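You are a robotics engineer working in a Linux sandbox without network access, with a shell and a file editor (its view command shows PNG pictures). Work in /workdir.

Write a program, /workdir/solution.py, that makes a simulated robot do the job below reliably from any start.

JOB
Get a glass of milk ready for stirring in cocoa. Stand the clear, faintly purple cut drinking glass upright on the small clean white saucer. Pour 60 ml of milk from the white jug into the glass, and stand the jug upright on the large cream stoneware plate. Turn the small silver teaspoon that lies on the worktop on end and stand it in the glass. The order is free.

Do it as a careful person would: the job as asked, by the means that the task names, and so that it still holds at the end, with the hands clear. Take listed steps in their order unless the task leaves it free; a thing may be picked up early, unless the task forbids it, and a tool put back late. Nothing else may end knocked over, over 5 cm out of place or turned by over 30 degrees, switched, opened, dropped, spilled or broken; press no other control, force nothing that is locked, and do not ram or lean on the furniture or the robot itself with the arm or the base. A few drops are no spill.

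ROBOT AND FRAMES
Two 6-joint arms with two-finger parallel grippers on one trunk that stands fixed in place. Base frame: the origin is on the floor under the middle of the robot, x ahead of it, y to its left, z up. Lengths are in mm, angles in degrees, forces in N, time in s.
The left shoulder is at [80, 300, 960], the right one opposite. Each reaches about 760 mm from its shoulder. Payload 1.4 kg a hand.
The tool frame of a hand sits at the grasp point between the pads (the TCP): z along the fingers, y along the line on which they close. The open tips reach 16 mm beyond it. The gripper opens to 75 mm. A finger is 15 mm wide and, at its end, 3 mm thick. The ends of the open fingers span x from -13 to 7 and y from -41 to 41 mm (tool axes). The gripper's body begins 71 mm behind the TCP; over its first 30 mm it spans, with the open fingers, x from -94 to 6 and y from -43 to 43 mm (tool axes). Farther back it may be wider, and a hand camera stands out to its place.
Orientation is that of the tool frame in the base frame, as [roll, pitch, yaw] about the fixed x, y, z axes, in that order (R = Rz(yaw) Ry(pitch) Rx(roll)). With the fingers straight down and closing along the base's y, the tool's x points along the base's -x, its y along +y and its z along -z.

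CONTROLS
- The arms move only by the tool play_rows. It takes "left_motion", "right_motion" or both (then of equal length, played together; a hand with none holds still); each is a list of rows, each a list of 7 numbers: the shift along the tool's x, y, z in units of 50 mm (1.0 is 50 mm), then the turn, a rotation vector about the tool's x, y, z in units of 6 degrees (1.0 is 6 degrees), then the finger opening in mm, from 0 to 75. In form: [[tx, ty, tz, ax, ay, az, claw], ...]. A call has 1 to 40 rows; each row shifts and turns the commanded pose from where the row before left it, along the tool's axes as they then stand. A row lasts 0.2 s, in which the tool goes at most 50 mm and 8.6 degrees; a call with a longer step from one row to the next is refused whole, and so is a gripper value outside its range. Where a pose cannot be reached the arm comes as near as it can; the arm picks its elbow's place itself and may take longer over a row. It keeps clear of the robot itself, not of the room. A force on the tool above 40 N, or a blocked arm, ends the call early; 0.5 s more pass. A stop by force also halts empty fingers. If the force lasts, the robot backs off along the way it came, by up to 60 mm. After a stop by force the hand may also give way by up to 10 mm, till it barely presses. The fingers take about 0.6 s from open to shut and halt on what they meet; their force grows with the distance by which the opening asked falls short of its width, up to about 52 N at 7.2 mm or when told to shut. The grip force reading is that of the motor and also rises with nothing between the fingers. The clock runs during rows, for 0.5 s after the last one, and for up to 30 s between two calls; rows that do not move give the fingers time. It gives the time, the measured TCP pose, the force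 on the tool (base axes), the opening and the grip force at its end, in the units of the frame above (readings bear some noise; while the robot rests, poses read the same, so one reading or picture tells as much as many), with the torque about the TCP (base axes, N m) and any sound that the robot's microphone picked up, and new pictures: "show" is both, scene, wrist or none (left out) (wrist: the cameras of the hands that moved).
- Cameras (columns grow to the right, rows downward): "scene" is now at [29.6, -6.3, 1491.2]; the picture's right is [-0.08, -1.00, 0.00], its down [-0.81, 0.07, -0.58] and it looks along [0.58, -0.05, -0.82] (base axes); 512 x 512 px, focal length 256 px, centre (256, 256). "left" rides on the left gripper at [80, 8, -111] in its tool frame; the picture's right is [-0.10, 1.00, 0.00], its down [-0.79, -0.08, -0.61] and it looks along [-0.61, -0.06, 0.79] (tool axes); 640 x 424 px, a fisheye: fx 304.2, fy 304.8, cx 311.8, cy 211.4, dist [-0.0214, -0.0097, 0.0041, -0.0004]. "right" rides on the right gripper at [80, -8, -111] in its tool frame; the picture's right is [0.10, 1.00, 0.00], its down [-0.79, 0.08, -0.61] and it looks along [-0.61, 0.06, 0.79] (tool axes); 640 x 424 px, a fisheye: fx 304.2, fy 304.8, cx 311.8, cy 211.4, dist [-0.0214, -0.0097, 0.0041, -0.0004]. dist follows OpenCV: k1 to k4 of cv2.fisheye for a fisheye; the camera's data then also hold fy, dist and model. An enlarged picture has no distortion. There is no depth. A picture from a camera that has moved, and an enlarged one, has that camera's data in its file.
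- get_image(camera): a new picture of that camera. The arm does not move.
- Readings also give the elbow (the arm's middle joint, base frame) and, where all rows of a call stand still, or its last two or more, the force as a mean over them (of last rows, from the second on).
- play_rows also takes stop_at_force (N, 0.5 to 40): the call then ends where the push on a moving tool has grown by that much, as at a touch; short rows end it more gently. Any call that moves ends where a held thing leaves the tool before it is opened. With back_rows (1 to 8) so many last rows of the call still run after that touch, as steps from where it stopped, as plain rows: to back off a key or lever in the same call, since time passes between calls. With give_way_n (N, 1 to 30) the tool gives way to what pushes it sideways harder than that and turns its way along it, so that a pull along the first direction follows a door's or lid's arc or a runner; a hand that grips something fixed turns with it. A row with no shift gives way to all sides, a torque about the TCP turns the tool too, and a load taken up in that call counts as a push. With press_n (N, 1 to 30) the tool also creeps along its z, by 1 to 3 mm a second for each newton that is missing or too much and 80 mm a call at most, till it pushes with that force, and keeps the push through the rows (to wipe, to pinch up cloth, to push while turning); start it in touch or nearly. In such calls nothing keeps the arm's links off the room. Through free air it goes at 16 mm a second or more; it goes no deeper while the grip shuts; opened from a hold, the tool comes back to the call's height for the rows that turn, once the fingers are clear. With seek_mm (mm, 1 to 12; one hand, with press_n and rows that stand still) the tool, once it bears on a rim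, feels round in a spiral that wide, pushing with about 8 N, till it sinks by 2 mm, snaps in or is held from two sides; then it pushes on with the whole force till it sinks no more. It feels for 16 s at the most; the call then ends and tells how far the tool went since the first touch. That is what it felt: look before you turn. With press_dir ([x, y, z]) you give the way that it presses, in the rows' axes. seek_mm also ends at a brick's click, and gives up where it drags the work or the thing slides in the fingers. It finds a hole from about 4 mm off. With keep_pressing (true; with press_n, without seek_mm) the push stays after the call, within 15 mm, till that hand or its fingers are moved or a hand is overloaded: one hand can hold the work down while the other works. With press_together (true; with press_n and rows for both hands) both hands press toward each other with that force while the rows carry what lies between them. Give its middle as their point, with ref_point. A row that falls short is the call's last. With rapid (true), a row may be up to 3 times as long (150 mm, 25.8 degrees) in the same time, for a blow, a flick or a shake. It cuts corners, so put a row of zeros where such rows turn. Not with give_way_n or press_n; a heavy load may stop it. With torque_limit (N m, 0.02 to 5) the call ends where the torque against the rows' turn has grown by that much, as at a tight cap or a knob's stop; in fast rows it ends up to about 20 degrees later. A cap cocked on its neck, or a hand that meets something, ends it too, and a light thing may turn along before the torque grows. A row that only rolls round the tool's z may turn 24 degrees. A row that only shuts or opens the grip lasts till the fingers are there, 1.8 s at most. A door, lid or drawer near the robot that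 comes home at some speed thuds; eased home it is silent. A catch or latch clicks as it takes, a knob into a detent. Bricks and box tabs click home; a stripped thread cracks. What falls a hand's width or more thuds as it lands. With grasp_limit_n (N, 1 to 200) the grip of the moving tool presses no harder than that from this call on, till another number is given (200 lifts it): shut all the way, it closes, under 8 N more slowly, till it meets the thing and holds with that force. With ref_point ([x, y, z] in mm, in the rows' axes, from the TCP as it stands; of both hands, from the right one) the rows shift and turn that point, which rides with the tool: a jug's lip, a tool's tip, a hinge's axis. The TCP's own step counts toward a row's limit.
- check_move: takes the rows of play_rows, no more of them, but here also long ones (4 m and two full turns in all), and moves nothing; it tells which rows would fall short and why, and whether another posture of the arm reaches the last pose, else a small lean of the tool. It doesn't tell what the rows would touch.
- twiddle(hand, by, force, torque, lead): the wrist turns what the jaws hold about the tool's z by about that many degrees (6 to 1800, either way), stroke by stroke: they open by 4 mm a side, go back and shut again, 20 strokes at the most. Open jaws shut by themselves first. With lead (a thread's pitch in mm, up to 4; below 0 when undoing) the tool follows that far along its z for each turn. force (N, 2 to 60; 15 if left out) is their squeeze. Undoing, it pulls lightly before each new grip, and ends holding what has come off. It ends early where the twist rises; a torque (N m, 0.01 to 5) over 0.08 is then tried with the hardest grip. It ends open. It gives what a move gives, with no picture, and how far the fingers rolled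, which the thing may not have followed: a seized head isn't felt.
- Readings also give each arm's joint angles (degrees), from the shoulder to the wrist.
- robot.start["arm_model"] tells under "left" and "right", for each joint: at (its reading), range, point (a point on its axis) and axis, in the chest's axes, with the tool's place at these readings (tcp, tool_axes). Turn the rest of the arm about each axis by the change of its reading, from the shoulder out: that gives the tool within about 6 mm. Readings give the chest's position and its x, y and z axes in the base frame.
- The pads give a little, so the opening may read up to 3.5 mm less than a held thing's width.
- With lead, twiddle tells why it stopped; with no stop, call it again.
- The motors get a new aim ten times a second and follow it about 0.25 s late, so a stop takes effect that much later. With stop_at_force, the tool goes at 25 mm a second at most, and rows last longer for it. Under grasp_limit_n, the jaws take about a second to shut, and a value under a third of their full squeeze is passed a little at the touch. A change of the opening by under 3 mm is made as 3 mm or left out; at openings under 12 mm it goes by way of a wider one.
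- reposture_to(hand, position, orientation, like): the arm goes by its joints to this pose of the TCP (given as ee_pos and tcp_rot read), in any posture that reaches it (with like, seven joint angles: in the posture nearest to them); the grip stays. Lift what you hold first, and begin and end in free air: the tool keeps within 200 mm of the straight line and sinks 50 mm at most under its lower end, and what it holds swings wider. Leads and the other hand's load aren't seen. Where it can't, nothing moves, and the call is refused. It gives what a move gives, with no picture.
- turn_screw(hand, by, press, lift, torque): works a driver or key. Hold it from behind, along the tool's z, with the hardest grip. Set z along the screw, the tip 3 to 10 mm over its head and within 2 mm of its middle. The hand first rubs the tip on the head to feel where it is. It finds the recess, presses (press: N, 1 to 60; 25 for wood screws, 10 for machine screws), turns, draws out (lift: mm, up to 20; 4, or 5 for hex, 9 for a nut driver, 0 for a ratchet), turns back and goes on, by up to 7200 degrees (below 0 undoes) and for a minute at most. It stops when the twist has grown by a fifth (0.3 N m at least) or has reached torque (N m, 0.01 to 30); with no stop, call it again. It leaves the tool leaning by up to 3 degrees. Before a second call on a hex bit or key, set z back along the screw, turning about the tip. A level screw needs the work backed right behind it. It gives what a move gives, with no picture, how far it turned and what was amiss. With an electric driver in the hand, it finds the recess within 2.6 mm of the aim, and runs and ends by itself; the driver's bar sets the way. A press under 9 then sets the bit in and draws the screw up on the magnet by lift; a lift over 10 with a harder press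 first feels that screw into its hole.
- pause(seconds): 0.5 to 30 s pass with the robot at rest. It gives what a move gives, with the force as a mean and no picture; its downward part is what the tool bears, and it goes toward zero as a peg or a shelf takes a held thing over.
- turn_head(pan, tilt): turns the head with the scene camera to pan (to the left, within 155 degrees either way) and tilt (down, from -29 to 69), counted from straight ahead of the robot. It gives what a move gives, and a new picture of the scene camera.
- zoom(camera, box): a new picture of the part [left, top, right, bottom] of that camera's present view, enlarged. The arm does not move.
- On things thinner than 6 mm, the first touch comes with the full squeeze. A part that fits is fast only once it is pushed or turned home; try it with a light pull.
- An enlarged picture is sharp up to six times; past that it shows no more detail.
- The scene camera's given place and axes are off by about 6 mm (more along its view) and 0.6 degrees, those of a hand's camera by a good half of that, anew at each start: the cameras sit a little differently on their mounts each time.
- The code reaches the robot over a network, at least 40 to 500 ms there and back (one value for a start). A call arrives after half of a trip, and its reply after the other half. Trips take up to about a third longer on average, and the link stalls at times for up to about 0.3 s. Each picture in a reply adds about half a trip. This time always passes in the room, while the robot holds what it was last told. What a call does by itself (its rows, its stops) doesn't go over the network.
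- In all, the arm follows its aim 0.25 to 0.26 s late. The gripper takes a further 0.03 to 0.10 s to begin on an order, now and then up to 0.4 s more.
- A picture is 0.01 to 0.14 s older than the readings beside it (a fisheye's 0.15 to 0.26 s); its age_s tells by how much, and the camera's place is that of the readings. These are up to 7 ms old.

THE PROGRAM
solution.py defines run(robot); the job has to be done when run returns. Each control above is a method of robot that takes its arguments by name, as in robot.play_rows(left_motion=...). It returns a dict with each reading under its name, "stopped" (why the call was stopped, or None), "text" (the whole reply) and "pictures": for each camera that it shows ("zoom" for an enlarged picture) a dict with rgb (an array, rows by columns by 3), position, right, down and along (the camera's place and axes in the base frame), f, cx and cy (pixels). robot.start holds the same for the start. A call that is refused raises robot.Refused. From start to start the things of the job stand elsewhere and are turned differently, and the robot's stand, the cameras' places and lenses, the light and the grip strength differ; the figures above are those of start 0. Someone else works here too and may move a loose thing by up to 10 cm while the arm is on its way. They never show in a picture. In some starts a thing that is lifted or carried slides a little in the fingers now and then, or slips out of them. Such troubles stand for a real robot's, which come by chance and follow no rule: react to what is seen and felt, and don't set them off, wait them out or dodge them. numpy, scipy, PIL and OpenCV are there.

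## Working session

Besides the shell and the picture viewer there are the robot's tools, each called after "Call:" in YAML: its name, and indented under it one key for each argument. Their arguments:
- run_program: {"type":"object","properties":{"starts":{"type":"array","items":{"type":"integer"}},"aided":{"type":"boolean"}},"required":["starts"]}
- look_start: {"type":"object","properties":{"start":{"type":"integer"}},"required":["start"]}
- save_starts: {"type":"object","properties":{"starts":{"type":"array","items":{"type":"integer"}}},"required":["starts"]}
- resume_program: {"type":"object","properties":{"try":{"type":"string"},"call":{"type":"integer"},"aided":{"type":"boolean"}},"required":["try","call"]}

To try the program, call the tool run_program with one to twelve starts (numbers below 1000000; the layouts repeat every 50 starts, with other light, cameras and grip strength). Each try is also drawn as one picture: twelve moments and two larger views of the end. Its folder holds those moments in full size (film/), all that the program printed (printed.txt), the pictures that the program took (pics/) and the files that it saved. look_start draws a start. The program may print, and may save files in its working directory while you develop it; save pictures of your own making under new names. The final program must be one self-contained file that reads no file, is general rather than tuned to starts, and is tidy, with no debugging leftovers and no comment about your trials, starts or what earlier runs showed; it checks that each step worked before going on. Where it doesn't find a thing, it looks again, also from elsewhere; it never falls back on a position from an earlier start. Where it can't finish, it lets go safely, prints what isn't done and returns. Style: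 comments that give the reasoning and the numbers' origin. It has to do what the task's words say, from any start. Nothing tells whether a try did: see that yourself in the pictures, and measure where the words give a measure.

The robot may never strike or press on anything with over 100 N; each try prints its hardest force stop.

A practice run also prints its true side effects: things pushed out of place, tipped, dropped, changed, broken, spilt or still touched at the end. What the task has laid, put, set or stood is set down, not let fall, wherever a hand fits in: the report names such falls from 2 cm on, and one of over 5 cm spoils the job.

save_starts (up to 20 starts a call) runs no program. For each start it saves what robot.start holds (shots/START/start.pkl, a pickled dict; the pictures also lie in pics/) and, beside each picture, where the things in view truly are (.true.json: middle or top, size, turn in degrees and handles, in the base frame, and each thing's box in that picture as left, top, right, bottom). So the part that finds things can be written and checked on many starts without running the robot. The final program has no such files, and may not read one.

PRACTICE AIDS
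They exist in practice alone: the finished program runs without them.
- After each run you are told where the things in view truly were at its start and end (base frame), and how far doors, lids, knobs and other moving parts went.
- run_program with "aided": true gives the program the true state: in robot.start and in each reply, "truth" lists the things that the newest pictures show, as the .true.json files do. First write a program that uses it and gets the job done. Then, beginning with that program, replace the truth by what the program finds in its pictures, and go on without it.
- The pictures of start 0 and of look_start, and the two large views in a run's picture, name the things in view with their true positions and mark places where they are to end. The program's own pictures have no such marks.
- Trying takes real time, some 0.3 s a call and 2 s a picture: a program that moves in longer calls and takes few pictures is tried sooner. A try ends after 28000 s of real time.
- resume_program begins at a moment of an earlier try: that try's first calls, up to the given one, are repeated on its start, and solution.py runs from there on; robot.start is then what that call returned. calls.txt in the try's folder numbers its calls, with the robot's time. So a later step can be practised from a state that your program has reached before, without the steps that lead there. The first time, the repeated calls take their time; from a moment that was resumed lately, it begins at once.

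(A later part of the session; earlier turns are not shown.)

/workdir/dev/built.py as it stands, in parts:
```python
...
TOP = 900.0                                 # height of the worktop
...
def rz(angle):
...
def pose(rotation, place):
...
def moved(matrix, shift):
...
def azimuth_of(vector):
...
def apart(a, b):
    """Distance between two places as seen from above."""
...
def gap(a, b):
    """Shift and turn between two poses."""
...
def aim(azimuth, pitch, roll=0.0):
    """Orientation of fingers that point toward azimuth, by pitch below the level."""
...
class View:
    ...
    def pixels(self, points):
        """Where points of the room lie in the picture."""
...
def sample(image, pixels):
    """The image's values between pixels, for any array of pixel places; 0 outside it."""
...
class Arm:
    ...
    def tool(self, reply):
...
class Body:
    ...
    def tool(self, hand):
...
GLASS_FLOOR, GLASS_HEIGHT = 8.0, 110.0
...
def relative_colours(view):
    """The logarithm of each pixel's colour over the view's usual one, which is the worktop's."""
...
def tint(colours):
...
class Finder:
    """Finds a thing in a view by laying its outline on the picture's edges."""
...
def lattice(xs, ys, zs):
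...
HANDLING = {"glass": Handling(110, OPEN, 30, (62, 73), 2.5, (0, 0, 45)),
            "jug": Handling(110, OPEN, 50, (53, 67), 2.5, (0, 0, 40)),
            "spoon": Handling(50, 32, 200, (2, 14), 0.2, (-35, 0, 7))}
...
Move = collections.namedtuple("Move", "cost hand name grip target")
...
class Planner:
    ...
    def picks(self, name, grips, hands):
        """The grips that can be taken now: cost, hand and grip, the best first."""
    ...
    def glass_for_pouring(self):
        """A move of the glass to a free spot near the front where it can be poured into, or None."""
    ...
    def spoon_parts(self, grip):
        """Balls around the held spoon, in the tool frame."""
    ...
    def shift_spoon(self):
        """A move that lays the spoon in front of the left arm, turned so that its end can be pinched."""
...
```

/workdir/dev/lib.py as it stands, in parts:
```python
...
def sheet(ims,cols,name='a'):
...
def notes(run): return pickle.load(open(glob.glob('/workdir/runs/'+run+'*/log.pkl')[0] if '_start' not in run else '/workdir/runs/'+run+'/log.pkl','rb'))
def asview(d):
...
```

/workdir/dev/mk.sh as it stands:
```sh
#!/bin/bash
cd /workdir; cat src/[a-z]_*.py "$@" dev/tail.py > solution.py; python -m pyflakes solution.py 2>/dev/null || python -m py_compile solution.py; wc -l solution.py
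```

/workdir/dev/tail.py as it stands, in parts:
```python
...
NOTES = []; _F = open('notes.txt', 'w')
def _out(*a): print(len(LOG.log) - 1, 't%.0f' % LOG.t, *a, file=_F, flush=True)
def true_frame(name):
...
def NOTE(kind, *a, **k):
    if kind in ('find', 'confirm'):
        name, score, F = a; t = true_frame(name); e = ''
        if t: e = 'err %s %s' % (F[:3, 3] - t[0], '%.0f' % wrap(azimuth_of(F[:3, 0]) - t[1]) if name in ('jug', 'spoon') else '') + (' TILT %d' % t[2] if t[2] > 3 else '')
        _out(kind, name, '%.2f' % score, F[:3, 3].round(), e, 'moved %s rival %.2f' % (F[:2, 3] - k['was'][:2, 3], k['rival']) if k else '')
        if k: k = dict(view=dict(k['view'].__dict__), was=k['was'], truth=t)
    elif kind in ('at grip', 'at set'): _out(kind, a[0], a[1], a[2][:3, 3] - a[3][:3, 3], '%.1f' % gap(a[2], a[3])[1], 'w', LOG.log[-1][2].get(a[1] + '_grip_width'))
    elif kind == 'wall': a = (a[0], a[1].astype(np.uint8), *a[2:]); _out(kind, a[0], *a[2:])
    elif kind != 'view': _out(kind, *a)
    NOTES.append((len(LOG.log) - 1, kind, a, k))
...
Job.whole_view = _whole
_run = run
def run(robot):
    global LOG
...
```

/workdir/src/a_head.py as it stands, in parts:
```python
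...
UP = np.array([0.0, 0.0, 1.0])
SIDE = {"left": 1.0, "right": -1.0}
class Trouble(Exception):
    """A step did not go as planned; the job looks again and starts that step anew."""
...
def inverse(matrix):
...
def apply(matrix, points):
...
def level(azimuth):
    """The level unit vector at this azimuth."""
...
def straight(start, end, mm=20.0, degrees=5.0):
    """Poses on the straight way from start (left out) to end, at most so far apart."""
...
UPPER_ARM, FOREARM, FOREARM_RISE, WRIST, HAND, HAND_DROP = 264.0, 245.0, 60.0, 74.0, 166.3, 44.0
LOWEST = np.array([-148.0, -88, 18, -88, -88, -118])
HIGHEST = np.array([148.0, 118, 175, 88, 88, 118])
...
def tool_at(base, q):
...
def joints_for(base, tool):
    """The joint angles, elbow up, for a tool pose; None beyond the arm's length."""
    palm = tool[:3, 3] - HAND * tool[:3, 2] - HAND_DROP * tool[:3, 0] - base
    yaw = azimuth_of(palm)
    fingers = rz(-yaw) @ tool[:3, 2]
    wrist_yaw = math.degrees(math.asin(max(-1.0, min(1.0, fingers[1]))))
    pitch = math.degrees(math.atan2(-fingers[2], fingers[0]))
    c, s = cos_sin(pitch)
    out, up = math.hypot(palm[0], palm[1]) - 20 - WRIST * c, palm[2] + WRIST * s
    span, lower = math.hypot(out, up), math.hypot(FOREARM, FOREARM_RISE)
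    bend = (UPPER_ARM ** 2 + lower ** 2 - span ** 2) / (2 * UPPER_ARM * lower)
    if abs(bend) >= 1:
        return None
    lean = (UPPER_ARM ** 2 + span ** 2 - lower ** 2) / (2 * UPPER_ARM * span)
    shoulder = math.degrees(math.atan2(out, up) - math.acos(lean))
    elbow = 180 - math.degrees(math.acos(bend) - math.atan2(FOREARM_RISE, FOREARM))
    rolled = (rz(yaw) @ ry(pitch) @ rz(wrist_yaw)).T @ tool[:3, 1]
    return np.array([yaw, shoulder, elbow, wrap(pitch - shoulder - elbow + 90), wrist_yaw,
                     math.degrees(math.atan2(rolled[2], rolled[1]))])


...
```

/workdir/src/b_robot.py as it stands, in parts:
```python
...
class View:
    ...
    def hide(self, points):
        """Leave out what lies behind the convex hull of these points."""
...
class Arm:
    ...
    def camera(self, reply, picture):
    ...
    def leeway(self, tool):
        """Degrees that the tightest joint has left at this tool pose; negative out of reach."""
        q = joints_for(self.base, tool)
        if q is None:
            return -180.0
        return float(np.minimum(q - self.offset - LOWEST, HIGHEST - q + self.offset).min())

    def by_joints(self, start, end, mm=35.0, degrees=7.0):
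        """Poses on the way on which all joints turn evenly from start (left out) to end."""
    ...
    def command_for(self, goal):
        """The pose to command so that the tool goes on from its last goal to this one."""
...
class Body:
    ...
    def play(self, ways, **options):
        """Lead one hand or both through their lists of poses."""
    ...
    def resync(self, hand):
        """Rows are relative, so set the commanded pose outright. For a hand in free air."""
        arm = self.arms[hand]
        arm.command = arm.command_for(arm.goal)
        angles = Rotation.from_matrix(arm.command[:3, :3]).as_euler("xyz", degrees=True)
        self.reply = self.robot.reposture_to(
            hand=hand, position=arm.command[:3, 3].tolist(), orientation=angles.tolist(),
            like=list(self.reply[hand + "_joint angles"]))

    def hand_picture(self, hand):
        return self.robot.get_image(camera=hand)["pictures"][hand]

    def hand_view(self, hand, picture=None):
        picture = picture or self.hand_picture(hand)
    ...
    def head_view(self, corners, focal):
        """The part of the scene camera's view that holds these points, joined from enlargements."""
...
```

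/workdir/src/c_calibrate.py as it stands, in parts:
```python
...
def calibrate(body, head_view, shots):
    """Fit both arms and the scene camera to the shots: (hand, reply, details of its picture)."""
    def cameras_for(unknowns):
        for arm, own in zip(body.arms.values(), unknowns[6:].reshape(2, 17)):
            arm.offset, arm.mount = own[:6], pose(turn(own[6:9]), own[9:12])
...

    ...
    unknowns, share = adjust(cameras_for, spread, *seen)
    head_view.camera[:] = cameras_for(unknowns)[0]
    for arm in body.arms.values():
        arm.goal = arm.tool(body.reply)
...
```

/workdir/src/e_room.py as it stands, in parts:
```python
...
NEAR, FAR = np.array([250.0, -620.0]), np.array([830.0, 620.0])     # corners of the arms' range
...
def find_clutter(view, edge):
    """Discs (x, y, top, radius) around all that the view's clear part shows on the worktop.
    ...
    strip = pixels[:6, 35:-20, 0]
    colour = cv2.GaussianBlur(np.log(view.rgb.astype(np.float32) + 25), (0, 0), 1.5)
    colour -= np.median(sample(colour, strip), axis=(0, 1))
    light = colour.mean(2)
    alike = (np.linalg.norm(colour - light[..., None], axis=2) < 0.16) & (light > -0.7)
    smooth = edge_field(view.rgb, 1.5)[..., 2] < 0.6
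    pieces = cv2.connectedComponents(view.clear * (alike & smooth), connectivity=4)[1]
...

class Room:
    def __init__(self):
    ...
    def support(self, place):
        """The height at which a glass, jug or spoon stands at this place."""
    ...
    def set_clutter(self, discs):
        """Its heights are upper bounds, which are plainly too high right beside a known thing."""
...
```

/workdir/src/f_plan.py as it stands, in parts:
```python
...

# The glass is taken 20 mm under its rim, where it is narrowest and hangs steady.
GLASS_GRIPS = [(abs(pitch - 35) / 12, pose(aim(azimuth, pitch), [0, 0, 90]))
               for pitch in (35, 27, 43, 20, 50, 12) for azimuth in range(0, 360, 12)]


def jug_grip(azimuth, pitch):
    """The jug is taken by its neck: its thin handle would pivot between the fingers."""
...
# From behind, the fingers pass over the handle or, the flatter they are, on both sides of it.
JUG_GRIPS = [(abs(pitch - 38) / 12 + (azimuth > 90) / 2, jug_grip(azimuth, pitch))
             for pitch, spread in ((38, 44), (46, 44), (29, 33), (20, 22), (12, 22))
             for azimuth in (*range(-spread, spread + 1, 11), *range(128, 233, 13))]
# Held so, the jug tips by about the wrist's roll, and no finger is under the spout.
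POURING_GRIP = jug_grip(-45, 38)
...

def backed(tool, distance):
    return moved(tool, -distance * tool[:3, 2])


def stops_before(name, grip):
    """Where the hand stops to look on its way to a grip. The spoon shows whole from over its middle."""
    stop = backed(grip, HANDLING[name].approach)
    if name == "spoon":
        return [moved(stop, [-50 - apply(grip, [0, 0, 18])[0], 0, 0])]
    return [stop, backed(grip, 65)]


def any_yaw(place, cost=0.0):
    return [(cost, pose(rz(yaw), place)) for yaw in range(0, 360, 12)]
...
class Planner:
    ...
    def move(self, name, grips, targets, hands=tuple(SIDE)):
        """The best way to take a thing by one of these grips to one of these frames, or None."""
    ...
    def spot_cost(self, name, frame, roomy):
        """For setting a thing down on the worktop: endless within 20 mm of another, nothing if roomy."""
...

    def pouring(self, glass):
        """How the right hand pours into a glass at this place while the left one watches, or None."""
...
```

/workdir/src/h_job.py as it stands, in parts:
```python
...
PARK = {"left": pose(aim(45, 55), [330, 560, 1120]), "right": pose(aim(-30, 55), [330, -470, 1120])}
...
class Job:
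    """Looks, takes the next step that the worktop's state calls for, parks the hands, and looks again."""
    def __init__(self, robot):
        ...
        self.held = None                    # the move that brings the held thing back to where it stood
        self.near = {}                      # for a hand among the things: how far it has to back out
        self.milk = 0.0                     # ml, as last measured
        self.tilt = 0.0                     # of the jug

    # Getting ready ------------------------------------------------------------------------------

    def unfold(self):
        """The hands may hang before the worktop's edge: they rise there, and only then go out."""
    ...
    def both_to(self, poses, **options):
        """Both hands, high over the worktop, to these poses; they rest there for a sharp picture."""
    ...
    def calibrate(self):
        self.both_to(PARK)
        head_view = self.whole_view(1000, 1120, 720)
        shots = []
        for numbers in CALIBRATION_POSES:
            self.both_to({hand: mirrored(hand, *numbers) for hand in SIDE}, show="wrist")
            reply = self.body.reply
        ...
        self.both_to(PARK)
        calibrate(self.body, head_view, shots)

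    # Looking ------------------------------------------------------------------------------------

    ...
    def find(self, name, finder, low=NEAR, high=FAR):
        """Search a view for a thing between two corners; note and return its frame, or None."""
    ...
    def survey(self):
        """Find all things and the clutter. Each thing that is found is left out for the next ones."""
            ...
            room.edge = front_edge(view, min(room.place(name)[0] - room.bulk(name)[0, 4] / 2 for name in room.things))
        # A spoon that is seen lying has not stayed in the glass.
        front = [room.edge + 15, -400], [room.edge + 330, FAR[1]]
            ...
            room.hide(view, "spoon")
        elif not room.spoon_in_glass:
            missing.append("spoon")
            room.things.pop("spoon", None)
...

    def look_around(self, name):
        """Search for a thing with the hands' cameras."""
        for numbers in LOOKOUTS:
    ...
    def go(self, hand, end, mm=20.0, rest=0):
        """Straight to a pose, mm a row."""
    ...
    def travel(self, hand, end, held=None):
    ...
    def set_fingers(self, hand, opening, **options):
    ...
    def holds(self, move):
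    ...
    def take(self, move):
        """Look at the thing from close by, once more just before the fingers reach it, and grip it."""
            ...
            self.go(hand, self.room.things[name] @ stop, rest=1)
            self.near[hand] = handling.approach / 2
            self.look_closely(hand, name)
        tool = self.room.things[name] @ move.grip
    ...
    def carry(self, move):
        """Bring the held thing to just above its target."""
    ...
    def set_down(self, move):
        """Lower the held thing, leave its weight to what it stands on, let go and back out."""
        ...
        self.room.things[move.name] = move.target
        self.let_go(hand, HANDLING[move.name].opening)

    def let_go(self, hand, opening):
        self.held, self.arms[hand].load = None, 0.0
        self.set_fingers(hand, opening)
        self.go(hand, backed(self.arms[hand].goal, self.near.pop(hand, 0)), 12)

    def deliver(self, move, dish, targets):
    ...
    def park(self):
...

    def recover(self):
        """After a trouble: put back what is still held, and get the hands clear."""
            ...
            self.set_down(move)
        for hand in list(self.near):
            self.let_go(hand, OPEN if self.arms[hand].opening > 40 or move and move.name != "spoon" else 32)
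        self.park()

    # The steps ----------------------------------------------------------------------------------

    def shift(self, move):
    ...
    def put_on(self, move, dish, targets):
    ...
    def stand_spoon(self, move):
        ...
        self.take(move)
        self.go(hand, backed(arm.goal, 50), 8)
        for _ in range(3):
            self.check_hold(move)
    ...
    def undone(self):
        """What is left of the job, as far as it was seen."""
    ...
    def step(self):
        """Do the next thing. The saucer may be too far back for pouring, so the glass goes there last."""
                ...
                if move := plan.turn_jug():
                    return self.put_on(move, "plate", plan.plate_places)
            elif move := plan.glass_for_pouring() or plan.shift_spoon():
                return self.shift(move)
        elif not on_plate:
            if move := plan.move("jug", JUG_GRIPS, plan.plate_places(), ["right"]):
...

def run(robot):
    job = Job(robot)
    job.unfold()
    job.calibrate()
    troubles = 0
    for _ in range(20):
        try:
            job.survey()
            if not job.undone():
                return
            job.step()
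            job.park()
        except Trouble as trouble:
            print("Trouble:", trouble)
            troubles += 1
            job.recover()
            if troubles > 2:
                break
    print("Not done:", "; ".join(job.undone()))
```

```bash
cd /workdir; cat dev/tp.py; python - <<'E'
s=open('src/f_plan.py').read()
s=s.replace('''def backed(tool, distance):
    return moved(tool, -distance * tool[:3, 2])


''','')
s=s.replace('''# The glass is taken 20 mm under its rim, where it is narrowest and hangs steady.
GLASS_GRIPS = [(abs(pitch - 35) / 12, pose(aim(azimuth, pitch), [0, 0, 90]))
               for pitch in (35, 27, 43, 20, 50, 12) for azimuth in range(0, 360, 12)]
''','''def backed(tool, distance):
    return moved(tool, -distance * tool[:3, 2])


def with_fingertips(grips):
    """The flat grips also 7 mm shorter, for what stands at the very end of the arm's reach."""
    return grips + [(cost + 2, backed(grip, 7)) for cost, grip in grips if grip[2, 2] > -0.4]


# The glass is taken 20 mm under its rim, where it is narrowest and hangs steady.
GLASS_GRIPS = with_fingertips([(abs(pitch - 35) / 12, pose(aim(azimuth, pitch), [0, 0, 90]))
                               for pitch in (35, 27, 43, 20, 50, 12) for azimuth in range(0, 360, 12)])
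''')
s=s.replace('''JUG_GRIPS = [(abs(pitch - 38) / 12 + (azimuth > 90) / 2, jug_grip(azimuth, pitch))
             for pitch, spread in ((38, 44), (46, 44), (29, 33), (20, 22), (12, 22))
             for azimuth in (*range(-spread, spread + 1, 11), *range(128, 233, 13))]
''','''JUG_GRIPS = with_fingertips([(abs(pitch - 38) / 12 + (azimuth > 90) / 2, jug_grip(azimuth, pitch))
                             for pitch, spread in ((38, 44), (46, 44), (29, 33), (20, 22), (12, 22))
                             for azimuth in (*range(-spread, spread + 1, 11), *range(128, 233, 13))])
''')
s=s.replace('''    def pouring(self, glass):''','''    def fetch_jug(self):
        """A move, by either hand, that leaves the jug on the worktop with its handle toward the right arm."""
        targets = []
        for place in lattice(self.room.edge + np.arange(90, 250, 30), range(-200, 121, 40), [TOP]).reshape(-1, 3):
            outward = place - self.arms["right"].base
            for off in range(-60, 61, 20):
                frame = pose(rz(azimuth_of(outward) + off), place)
                if gap(frame, self.room.things["jug"])[0] > 30:
                    targets.append((self.spot_cost("jug", frame, 60) + abs(off) / 30
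                                    + abs(np.linalg.norm(outward) - 520) / 50, frame))
        return self.move("jug", JUG_GRIPS, [target for target in targets if target[0] < math.inf])

    def pouring(self, glass):''')
open('src/f_plan.py','w').write(s)
s=open('src/h_job.py').read()
s=s.replace('''                    return self.put_on(move, "plate", plan.plate_places)
            elif move''','''                    return self.put_on(move, "plate", plan.plate_places)
                if move := plan.fetch_jug():
                    return self.shift(move)
            elif move''')
open('src/h_job.py','w').write(s)
E
cd dev; python t21.py 018_start2 1 015_start2 | tail -1
```

```text
# offline planning test on the known layouts
from lib import *
import json,os
def layout(i):
    t={x['name']:x for x in json.load(open(f'/workdir/shots/{i}/pics/000_scene.true.json'))['things']}
    s=pickle.load(open(f'/workdir/shots/{i}/start.pkl','rb')); T={}
    for k,n in dict(glass='drinking glass',saucer='saucer',jug='milk jug',plate='large stoneware plate',spoon='teaspoon').items():
        c=np.array(t[n]['centre'][:2]+[900.]); y=t[n]['yaw'] if k in('jug','spoon') else 0
        if k=='jug': c=c-20*level(y); y=wrap(y+180)
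        if k=='spoon': c=c+49*level(y)
        T[k]=pose(rz(y),c)
    return s,T
def clutter(p):
    C=[]
    for (x,y),r,h in (((175,562),45,130),((212,740),100,60),((167,110),50,60),((195,-60),45,130),((-50,900),30,50),((-50,980),30,50),((225,-265),100,100)):
        for d in grid(r,12):
            if np.hypot(d[0],d[1])<=r: C.append((p[0]+x+d[0],p[1]+y+d[1],900+h,8))
    for y in range(170,520,12): C.append((p[0]+268,p[1]+y,1040,8))
    return np.array(C,float)
def desc(m,R):
    F=R.things[m.name];b=np.array([60,300*SIDE[m.hand],0]);t0=F@m.grip;t1=m.target@m.grip
    f=lambda t:'%d/%d'%(wrap(azimuth_of(t[:3,2])-azimuth_of(t[:3,3]-b)),np.degrees(np.arcsin(-t[2,2])))
    return '%s%s[%.1f %s>%s @%d,%d]'%(m.name[0],m.hand[0].upper(),m.cost,f(t0),f(t1),*m.target[:2,3])
def sim(i,rng=None):
    s,T=layout(i);R=Room();R.things=T;R.edge=T['plate'][0,3]-150+4;C=clutter(T['plate'][:3,3])
    if rng is not None:
        for _ in range(100):
            n=rng.choice(list(T)); old=T[n]; T[n]=moved(old,rng.uniform(50,100)*level(rng.uniform(0,360)))@pose(rz(rng.uniform(-30,30)*(n in('jug','spoon'))),0)
            R.clutter=C; e=R.edge; R.edge-=20+20*(n=='plate')
            ok=Planner({},R).spot_cost(n,T[n],50)<9; R.edge=e
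            if ok: break
            T[n]=old
        o='%s>%d,%d '%(n,*T[n][:2,3])
    else: o=''
    R.set_clutter(C)
    P=Planner({h:Arm(h,s) for h in SIDE},R);poured=False;t=time.time()
    on=lambda n,d,r:apart(R.place(n),R.place(d))<r
    for step in range(12):
        if not poured:
            p=on('jug','plate',70) and P.pour()
            if p:
                o+='POUR[%.1f %.1f az%d w%d] '%(p[0].cost,p[1].cost,p[0].azimuth,azimuth_of(p[0].watch[:3,2]));poured=True;continue
            if not on('jug','plate',70) or not P.picks('jug',[(0,POURING_GRIP)],['right']): m=P.turn_jug()
            else: m=P.glass_for_pouring() or P.shift_spoon()
        elif not R.spoon_in_glass: m=P.spoon_to_glass(P.picks('spoon',STANDING_GRIPS,SIDE)) or P.shift_spoon()
        elif not on('glass','saucer',10): m=P.move('glass',GLASS_GRIPS,P.saucer_places())
        else: return o+'OK %.0fs'%(time.time()-t)
        if not m: return o+'FAIL'
        o+=desc(m,R)+' '
        if m.name=='spoon' and m.target[2,3]>920: R.spoon_in_glass=True;del R.things['spoon']
        else: R.things[m.name]=m.target if m.name!='glass' else pose(np.eye(3),m.target[:3,3])
    return o+'LOOP'
if __name__=='__main__':
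    a,b=int(sys.argv[1]),int(sys.argv[2])
    for i in range(a,b): print(i,sim(i%40,np.random.default_rng(i) if i>=40 else None),flush=True)
STEP put_on [('jug', 'right', np.float64(13.719250850821979), array([ 576.76, -326.11,  908.  ]))]
```

```bash
cd /workdir/dev; cat > t23.py <<'E'
from lib import *
ims=[]
for run in sys.argv[1:]:
    L,N=notes(run);V=[(i,k) for i,kind,a,k in N if kind=='view'][1:]
    for (i,a),(j,b) in zip(V,V[1:]):
        ga,gb=a['truth']['glass'],b['truth']['glass']
        if apart(ga[0],gb[0])>3: continue
        va,vb=asview(a['view']),asview(b['view'])
        px=vb.pixels(gb[0]+lattice(range(-45,46),range(-45,46),[125])[:,:,0])
        d=sample(relative_colours(vb).mean(2),px)-sample(relative_colours(va).mean(2),px);d-=np.median(d)
        print(run,i,j,'%.1f'%apart(ga[0],gb[0]),b['truth']['spoon'][2],[int((np.abs(d)>t).sum()) for t in(.06,.1,.15,.25)])
        ims.append(cv2.resize(np.hstack([sample(va.rgb,px)[::-1,::-1,::-1],sample(vb.rgb,px)[::-1,::-1,::-1],np.dstack([np.clip(np.abs(d)*600,0,255).astype(np.uint8)[::-1,::-1]]*3)]),None,fx=1.6,fy=1.6))
sheet(ims,3)
E
python t23.py 018_start28 018_start6
```

```text
018_start28 26 49 0.0 0 [75, 22, 3, 0]
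018_start28 70 142 0.0 0 [786, 718, 668, 595]
018_start28 142 165 0.0 76 [787, 512, 341, 122]
018_start28 187 194 0.0 63 [0, 0, 0, 0]
018_start28 194 201 0.0 63 [0, 0, 0, 0]
018_start6 26 48 0.0 0 [13, 2, 0, 0]
018_start6 48 70 0.0 0 [22, 0, 0, 0]
018_start6 91 109 0.0 0 [0, 0, 0, 0]
018_start6 109 184 0.0 0 [141, 96, 65, 24]
018_start6 184 198 0.0 5 [14, 0, 0, 0]
018_start6 198 218 0.0 0 [22, 4, 0, 0]
018_start6 218 240 0.0 76 [265, 144, 82, 54]
```

View /workdir/v/a.png

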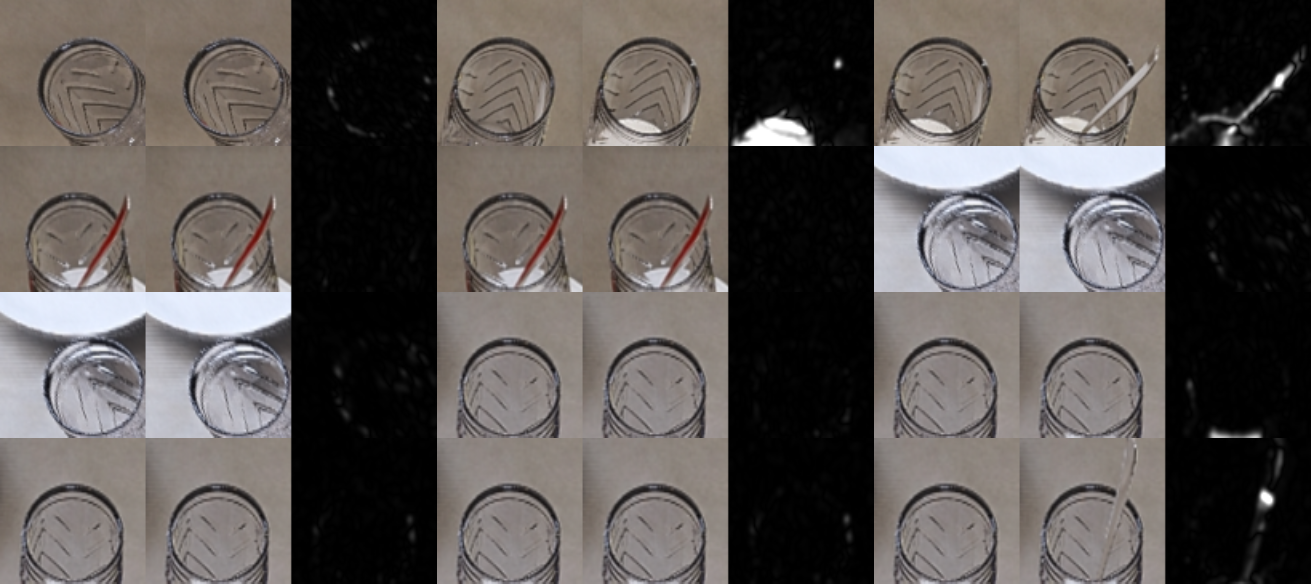

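```bash
cd /workdir; python - <<'E'
s=open('src/a_head.py').read()
s=s.replace('''    """The joint angles, elbow up, for a tool pose; None beyond the arm's length."""''','''    """The joint angles, elbow up, for a tool pose; beyond the arm's length, those of the straight arm."""''')
s=s.replace('''    span, lower = math.hypot(out, up), math.hypot(FOREARM, FOREARM_RISE)
    bend = (UPPER_ARM ** 2 + lower ** 2 - span ** 2) / (2 * UPPER_ARM * lower)
    if abs(bend) >= 1:
        return None
''','''    lower = math.hypot(FOREARM, FOREARM_RISE)
    span = min(max(math.hypot(out, up), 50), UPPER_ARM + lower - 1e-3)
    bend = (UPPER_ARM ** 2 + lower ** 2 - span ** 2) / (2 * UPPER_ARM * lower)
''')
open('src/a_head.py','w').write(s)
s=open('src/b_robot.py').read()
s=s.replace('''        q = joints_for(self.base, tool)
        if q is None:
            return -180.0
        return float(np.minimum(q - self.offset - LOWEST, HIGHEST - q + self.offset).min())
''','''        q = joints_for(self.base, tool) - self.offset
        return float(np.minimum(q - LOWEST, HIGHEST - q).min())
''')
s=s.replace('''        arm.command = arm.command_for(arm.goal)
        angles = Rotation.from_matrix(arm.command[:3, :3]).as_euler("xyz", degrees=True)
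        self.reply = self.robot.reposture_to(
            hand=hand, position=arm.command[:3, 3].tolist(), orientation=angles.tolist(),
            like=list(self.reply[hand + "_joint angles"]))
''','''        command = arm.command_for(arm.goal)
        angles = Rotation.from_matrix(command[:3, :3]).as_euler("xyz", degrees=True)
        try:
            self.reply = self.robot.reposture_to(hand=hand, position=command[:3, 3].tolist(),
                                                 orientation=angles.tolist(),
                                                 like=list(self.reply[hand + "_joint angles"]))
            arm.command = command
        except self.robot.Refused:          # nothing has moved; settling takes out what drift there is
            pass
''')
open('src/b_robot.py','w').write(s)
s=open('src/c_calibrate.py').read()
s=s.replace('''    head_view.camera[:] = cameras_for(unknowns)[0]
''','''    cameras_for(unknowns * (share >= 0.5))
''')
open('src/c_calibrate.py','w').write(s)
s=open('src/e_room.py').read()
s=s.replace('''    colour = cv2.GaussianBlur(np.log(view.rgb.astype(np.float32) + 25), (0, 0), 1.5)
    colour -= np.median(sample(colour, strip), axis=(0, 1))
    light = colour.mean(2)
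    alike = (np.linalg.norm(colour - light[..., None], axis=2) < 0.16) & (light > -0.7)
''','''    colours = relative_colours(view)
    colours -= np.median(sample(colours, strip), axis=(0, 1))
    alike = (tint(colours) < 0.16) & (colours.mean(2) > -0.7)
''')
s=s.replace('''class Room:''','''def mouth_changed(before, after, glass):
    """Whether two views from one place differ over the glass. A spoon changes 150 square mm and more."""
    pixels = after.pixels(glass + lattice(range(-60, 51), range(-50, 51), [GLASS_HEIGHT + 10]))
    change = sample(relative_colours(after) - relative_colours(before), pixels).mean(3)
    return np.sum(np.abs(change - np.median(change)) > 0.1) > 40


class Room:''')
open('src/e_room.py','w').write(s)

s=open('src/h_job.py').read()
s=s.replace('''        self.tilt = 0.0                     # of the jug
''','''        self.tilt = 0.0                     # of the jug
        self.calibrated = False
        self.view = None                    # of the last survey
        self.spoon_taken = False            # toward the glass, since that survey
''')
s=s.replace('''        calibrate(self.body, head_view, shots)
''','''        calibrate(self.body, head_view, shots)
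        self.calibrated = True
''')
a=s.index("        # A spoon that is seen lying"); b=s.index("    def look_around(")
s=s[:a]+'''        if self.spoon_taken and "glass" in room.things:
            room.spoon_in_glass = mouth_changed(self.view, view, room.place("glass"))
        self.view, self.spoon_taken = view, False
        front = [room.edge + 15, -400], [room.edge + 330, FAR[1]]
        if self.find("spoon", Finder(view, "spoon", middle), *front) is not None:
            room.spoon_in_glass = False
            room.hide(view, "spoon")
        else:
            room.things.pop("spoon", None)
            missing += ["spoon"] * (not room.spoon_in_glass)
        room.set_clutter(find_clutter(view, room.edge))
        for name in missing:
            if not self.look_around(name) and name != "spoon":      # without it, the rest can be done
                raise Trouble(f"the {name} is not to be seen")

'''+s[b:]
s=s.replace('''        """Search for a thing with the hands' cameras."""''','''        """Search for a thing with the hands' cameras; tell whether it was found."""''')
s=s.replace('''                    self.both_to(PARK)
                    return
        raise Trouble(f"the {name} is not to be seen")
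''','''                    self.both_to(PARK)
                    return True
        self.both_to(PARK)
        return False
''')
s=s.replace('''        self.go(hand, backed(arm.goal, 50), 8)
        for _ in range(3):''','''        self.spoon_taken = True
        self.go(hand, backed(arm.goal, 50), 8)
        for _ in range(3):''')
s=s.replace('''            elif move := plan.glass_for_pouring() or plan.shift_spoon():''','''            elif move := plan.glass_for_pouring() or "spoon" in room.things and plan.shift_spoon():''')
s=s.replace('''            if not room.spoon_in_glass:
                if move := plan.spoon_to''','''            if "spoon" in room.things:
                if move := plan.spoon_to''')
s=s[:s.index('def run(robot):')]+'''def run(robot):
    job = Job(robot)
    troubles = 0
    for _ in range(24):                     # a smooth job takes five to seven rounds
        try:
            if not job.calibrated:
                job.unfold()
                job.calibrate()
            job.survey()
            if not job.undone():
                print(f"Done; the glass holds {job.milk:.0f} ml of milk.")
                return
            job.step()
            job.park()
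        except (Trouble, robot.Refused) as trouble:
            print("Trouble:", trouble)
            troubles += 1
            if not job.recover() or troubles == 8:
                break
    print("Not done:", "; ".join(job.undone()))
'''
a=s.index("    def recover(self):"); b=s.index("    # The steps ---")
s=s[:a]+'''    def put_back(self, move):
        arm = self.arms[move.hand]
        if move.name == "spoon":
            self.go(move.hand, moved(arm.goal, UP * np.interp(arm.goal[2, 3], [1000, 1020, 1160], [20, 140, 0])))
            self.travel(move.hand, moved(move.target @ move.grip, 45 * UP), self.plan.spoon_parts(move.grip))
            self.spoon_taken = False
        else:
            self.room.things[move.name] = arm.goal @ inverse(move.grip)
            self.carry(move)
        self.set_down(move)

    def recover(self):
        """After a trouble: put back what is still held, get the hands clear, and tell if that worked."""
        for attempt in range(4):
            try:
                move = self.held
                if move and self.holds(move):
                    if attempt == 2:        # it does not get back, so it goes down where it is
                        place = apply(self.arms[move.hand].goal @ inverse(move.grip), np.zeros(3))
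                        move = move._replace(target=pose(move.target[:3, :3], [*place[:2], self.room.support(place)]))
                    self.put_back(move)
                for hand, (opening, _) in list(self.near.items()):
                    self.let_go(hand, opening)
                self.park()
                return True
            except (Trouble, self.robot.Refused) as trouble:
                print("Trouble:", trouble)
        return False

'''+s[b:]
s=s.replace("self.near[hand] = handling.approach / 2","self.near[hand] = handling.opening, handling.approach / 2")
s=s.replace("self.near[hand] = handling.approach\n","self.near[hand] = handling.opening, handling.approach\n")
s=s.replace('''        self.let_go(hand, HANDLING[move.name].opening)

    def let_go(self, hand, opening):
        self.held, self.arms[hand].load = None, 0.0
        self.set_fingers(hand, opening)
        self.go(hand, backed(self.arms[hand].goal, self.near.pop(hand, 0)), 12)
''','''        self.let_go(hand)

    def let_go(self, hand):
        opening, distance = self.near[hand]
        self.held, self.arms[hand].load = None, 0.0
        self.set_fingers(hand, opening)
        del self.near[hand]
        self.go(hand, backed(self.arms[hand].goal, distance), 12)
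''')
s=s.replace('''                for hand, (opening, _) in list(self.near.items()):
                    self.let_go(hand, opening)
''','''                for hand in list(self.near):
                    self.let_go(hand)
''')
s=s.replace("# for a hand among the things: how far it has to back out","# for a hand among the things: how to open, how far to back out")
open('src/h_job.py','w').write(s)

s=open('dev/tail.py').read()
s=s.replace('''_run = run
''','''_cal = calibrate
def calibrate(body, *a):
    _cal(body, *a); NOTES.append((len(LOG.log) - 1, 'cal', (), {h: (m.offset, m.bend, m.mount, m.base) for h, m in body.arms.items()}))
    _out('cal', *[(m.offset, m.base) for m in body.arms.values()])
_run = run
''')
s=s.replace("    elif kind == 'wall':","    elif kind == 'held':\n        t = true_frame(a[0]) if LOG.truth else None\n        if t: _out(kind, a[0], t[0] - a[1][:3, 3], 'tilt', t[2])\n    elif kind == 'wall':")
open('dev/tail.py','w').write(s)
open('dev/dump.py','w').write('''

_job_run = run
_init = Job.__init__
def _keep(self, robot):
    global JOB
    JOB = self; _init(self, robot)
Job.__init__ = _keep
def run(robot):
    _job_run(robot)
    j = JOB
    if j.milk < 30: return
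    cost, hand, grip = j.plan.picks("glass", GLASS_GRIPS, SIDE)[0]; arm = j.arms[hand]
    j.take(Move(0, hand, "glass", grip, None))
    j.go(hand, moved(arm.goal, UP * 60 - 15 * level(azimuth_of(arm.goal[:3, 2]))))
    up = inverse(grip)[:3, 2]; pitch = -np.degrees(np.arcsin(grip[2, 2]))
    a = pose(aim(-50 * SIDE[hand], pitch), [j.room.edge - 80, -100 * SIDE[hand], 1130])
    j.body.play({hand: straight(arm.goal, a, 15, 3)})
    rng = np.random.default_rng(0); q0 = joints_for(arm.base, a); best = (9, a)
    for _ in range(20000):
        t = tool_at(arm.base, q0 + rng.uniform(-1, 1, 6) * [10, 25, 25, 50, 40, 120])
        if gap(t, a)[0] < 60 and t[2, 3] > 1110 and arm.leeway(t) > 3 and (t[:3, :3] @ up)[2] < best[0]: best = ((t[:3, :3] @ up)[2], t)
    print("dump", best[0])
    j.body.play({hand: arm.by_joints(arm.goal, best[1], 20, 5)}); robot.pause(seconds=5)
''')
E
sed -i 's/else: m=P.glass_for/else: m=P.glass_for/; s/m=P.turn_jug()$/m=P.turn_jug() or P.fetch_jug()/' dev/tp.py
sed -i "s/    on=lambda n,d,r/    for a in P.arms.values():\n        g=np.random.default_rng(i);a.offset=g.normal(0,1,6)*[.3,.3,.3,3,2.5,3];t0=pose(aim(0,90),[420,a.read_base[1],TOP]);q=joints_for(a.read_base,t0);a.base=t0[:3,3]-tool_at(np.zeros(3),q+a.misreading(q))[:3,3]\n    on=lambda n,d,r/" dev/tp.py
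dev/mk.sh dev/dump.py; cd dev; (OMP_NUM_THREADS=1 python tp.py 0 20 > /tmp/p0 & OMP_NUM_THREADS=1 python tp.py 20 40 > /tmp/p1; wait); cat /tmp/p0 /tmp/p1 | grep -vc OK; cat /tmp/p0 /tmp/p1 | sed 's/\[[^]]*\]//g' | paste - - - 
```

```text
1865 solution.py
1
0 jR gL POUR sL sL gL OK 4s	1 jR gL POUR sL gL OK 3s	2 FAIL
3 jR gL POUR sL sL gL OK 5s	4 jR gL POUR sL gL OK 2s	5 jR gL POUR sL gL OK 4s
6 jR jR gL POUR sL sL gL OK 4s	7 jR gL POUR sL gL OK 2s	8 jR jR gL POUR sL sL gR OK 3s
9 jR jR gL POUR sL gL OK 3s	10 jR gL POUR sL sL gL OK 3s	11 jR gL POUR sL sL gL OK 3s
12 jR gL POUR sL gL OK 3s	13 jR gL POUR sL gL OK 3s	14 jR gL POUR sL gL OK 3s
15 jR gL POUR sL gL OK 4s	16 jR gL POUR sL gL OK 3s	17 jR gL POUR sL sL gL OK 4s
18 jR gL POUR sL gL OK 3s	19 jR gL POUR sL sL gL OK 2s	20 jR gL POUR sL sL gR OK 5s
21 jR gL POUR sL gL OK 4s	22 jR gL POUR sL gL OK 2s	23 jR gL POUR sL sL gL OK 3s
24 jR gR POUR sL sL gR OK 3s	25 jR gL POUR sL gL OK 3s	26 jR gL POUR sL gL OK 3s
27 jR gL POUR sL sL gL OK 3s	28 jR gL POUR sL gL OK 2s	29 jR jR gL POUR sL gL OK 3s
30 jR gL POUR sL sL gL OK 4s	31 jR gL POUR sL gL OK 2s	32 jR jR gL POUR sL sL gL OK 3s
33 jR gL POUR sL gL OK 3s	34 jR gL POUR sL gL OK 3s	35 jR gL POUR sL sL gL OK 4s
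36 jR gL POUR sL gL OK 3s	37 jR gL POUR sL sL gL OK 3s	38 jR gL POUR sL gL OK 3s
39 jR jR gL POUR sL gL OK 3s		
```

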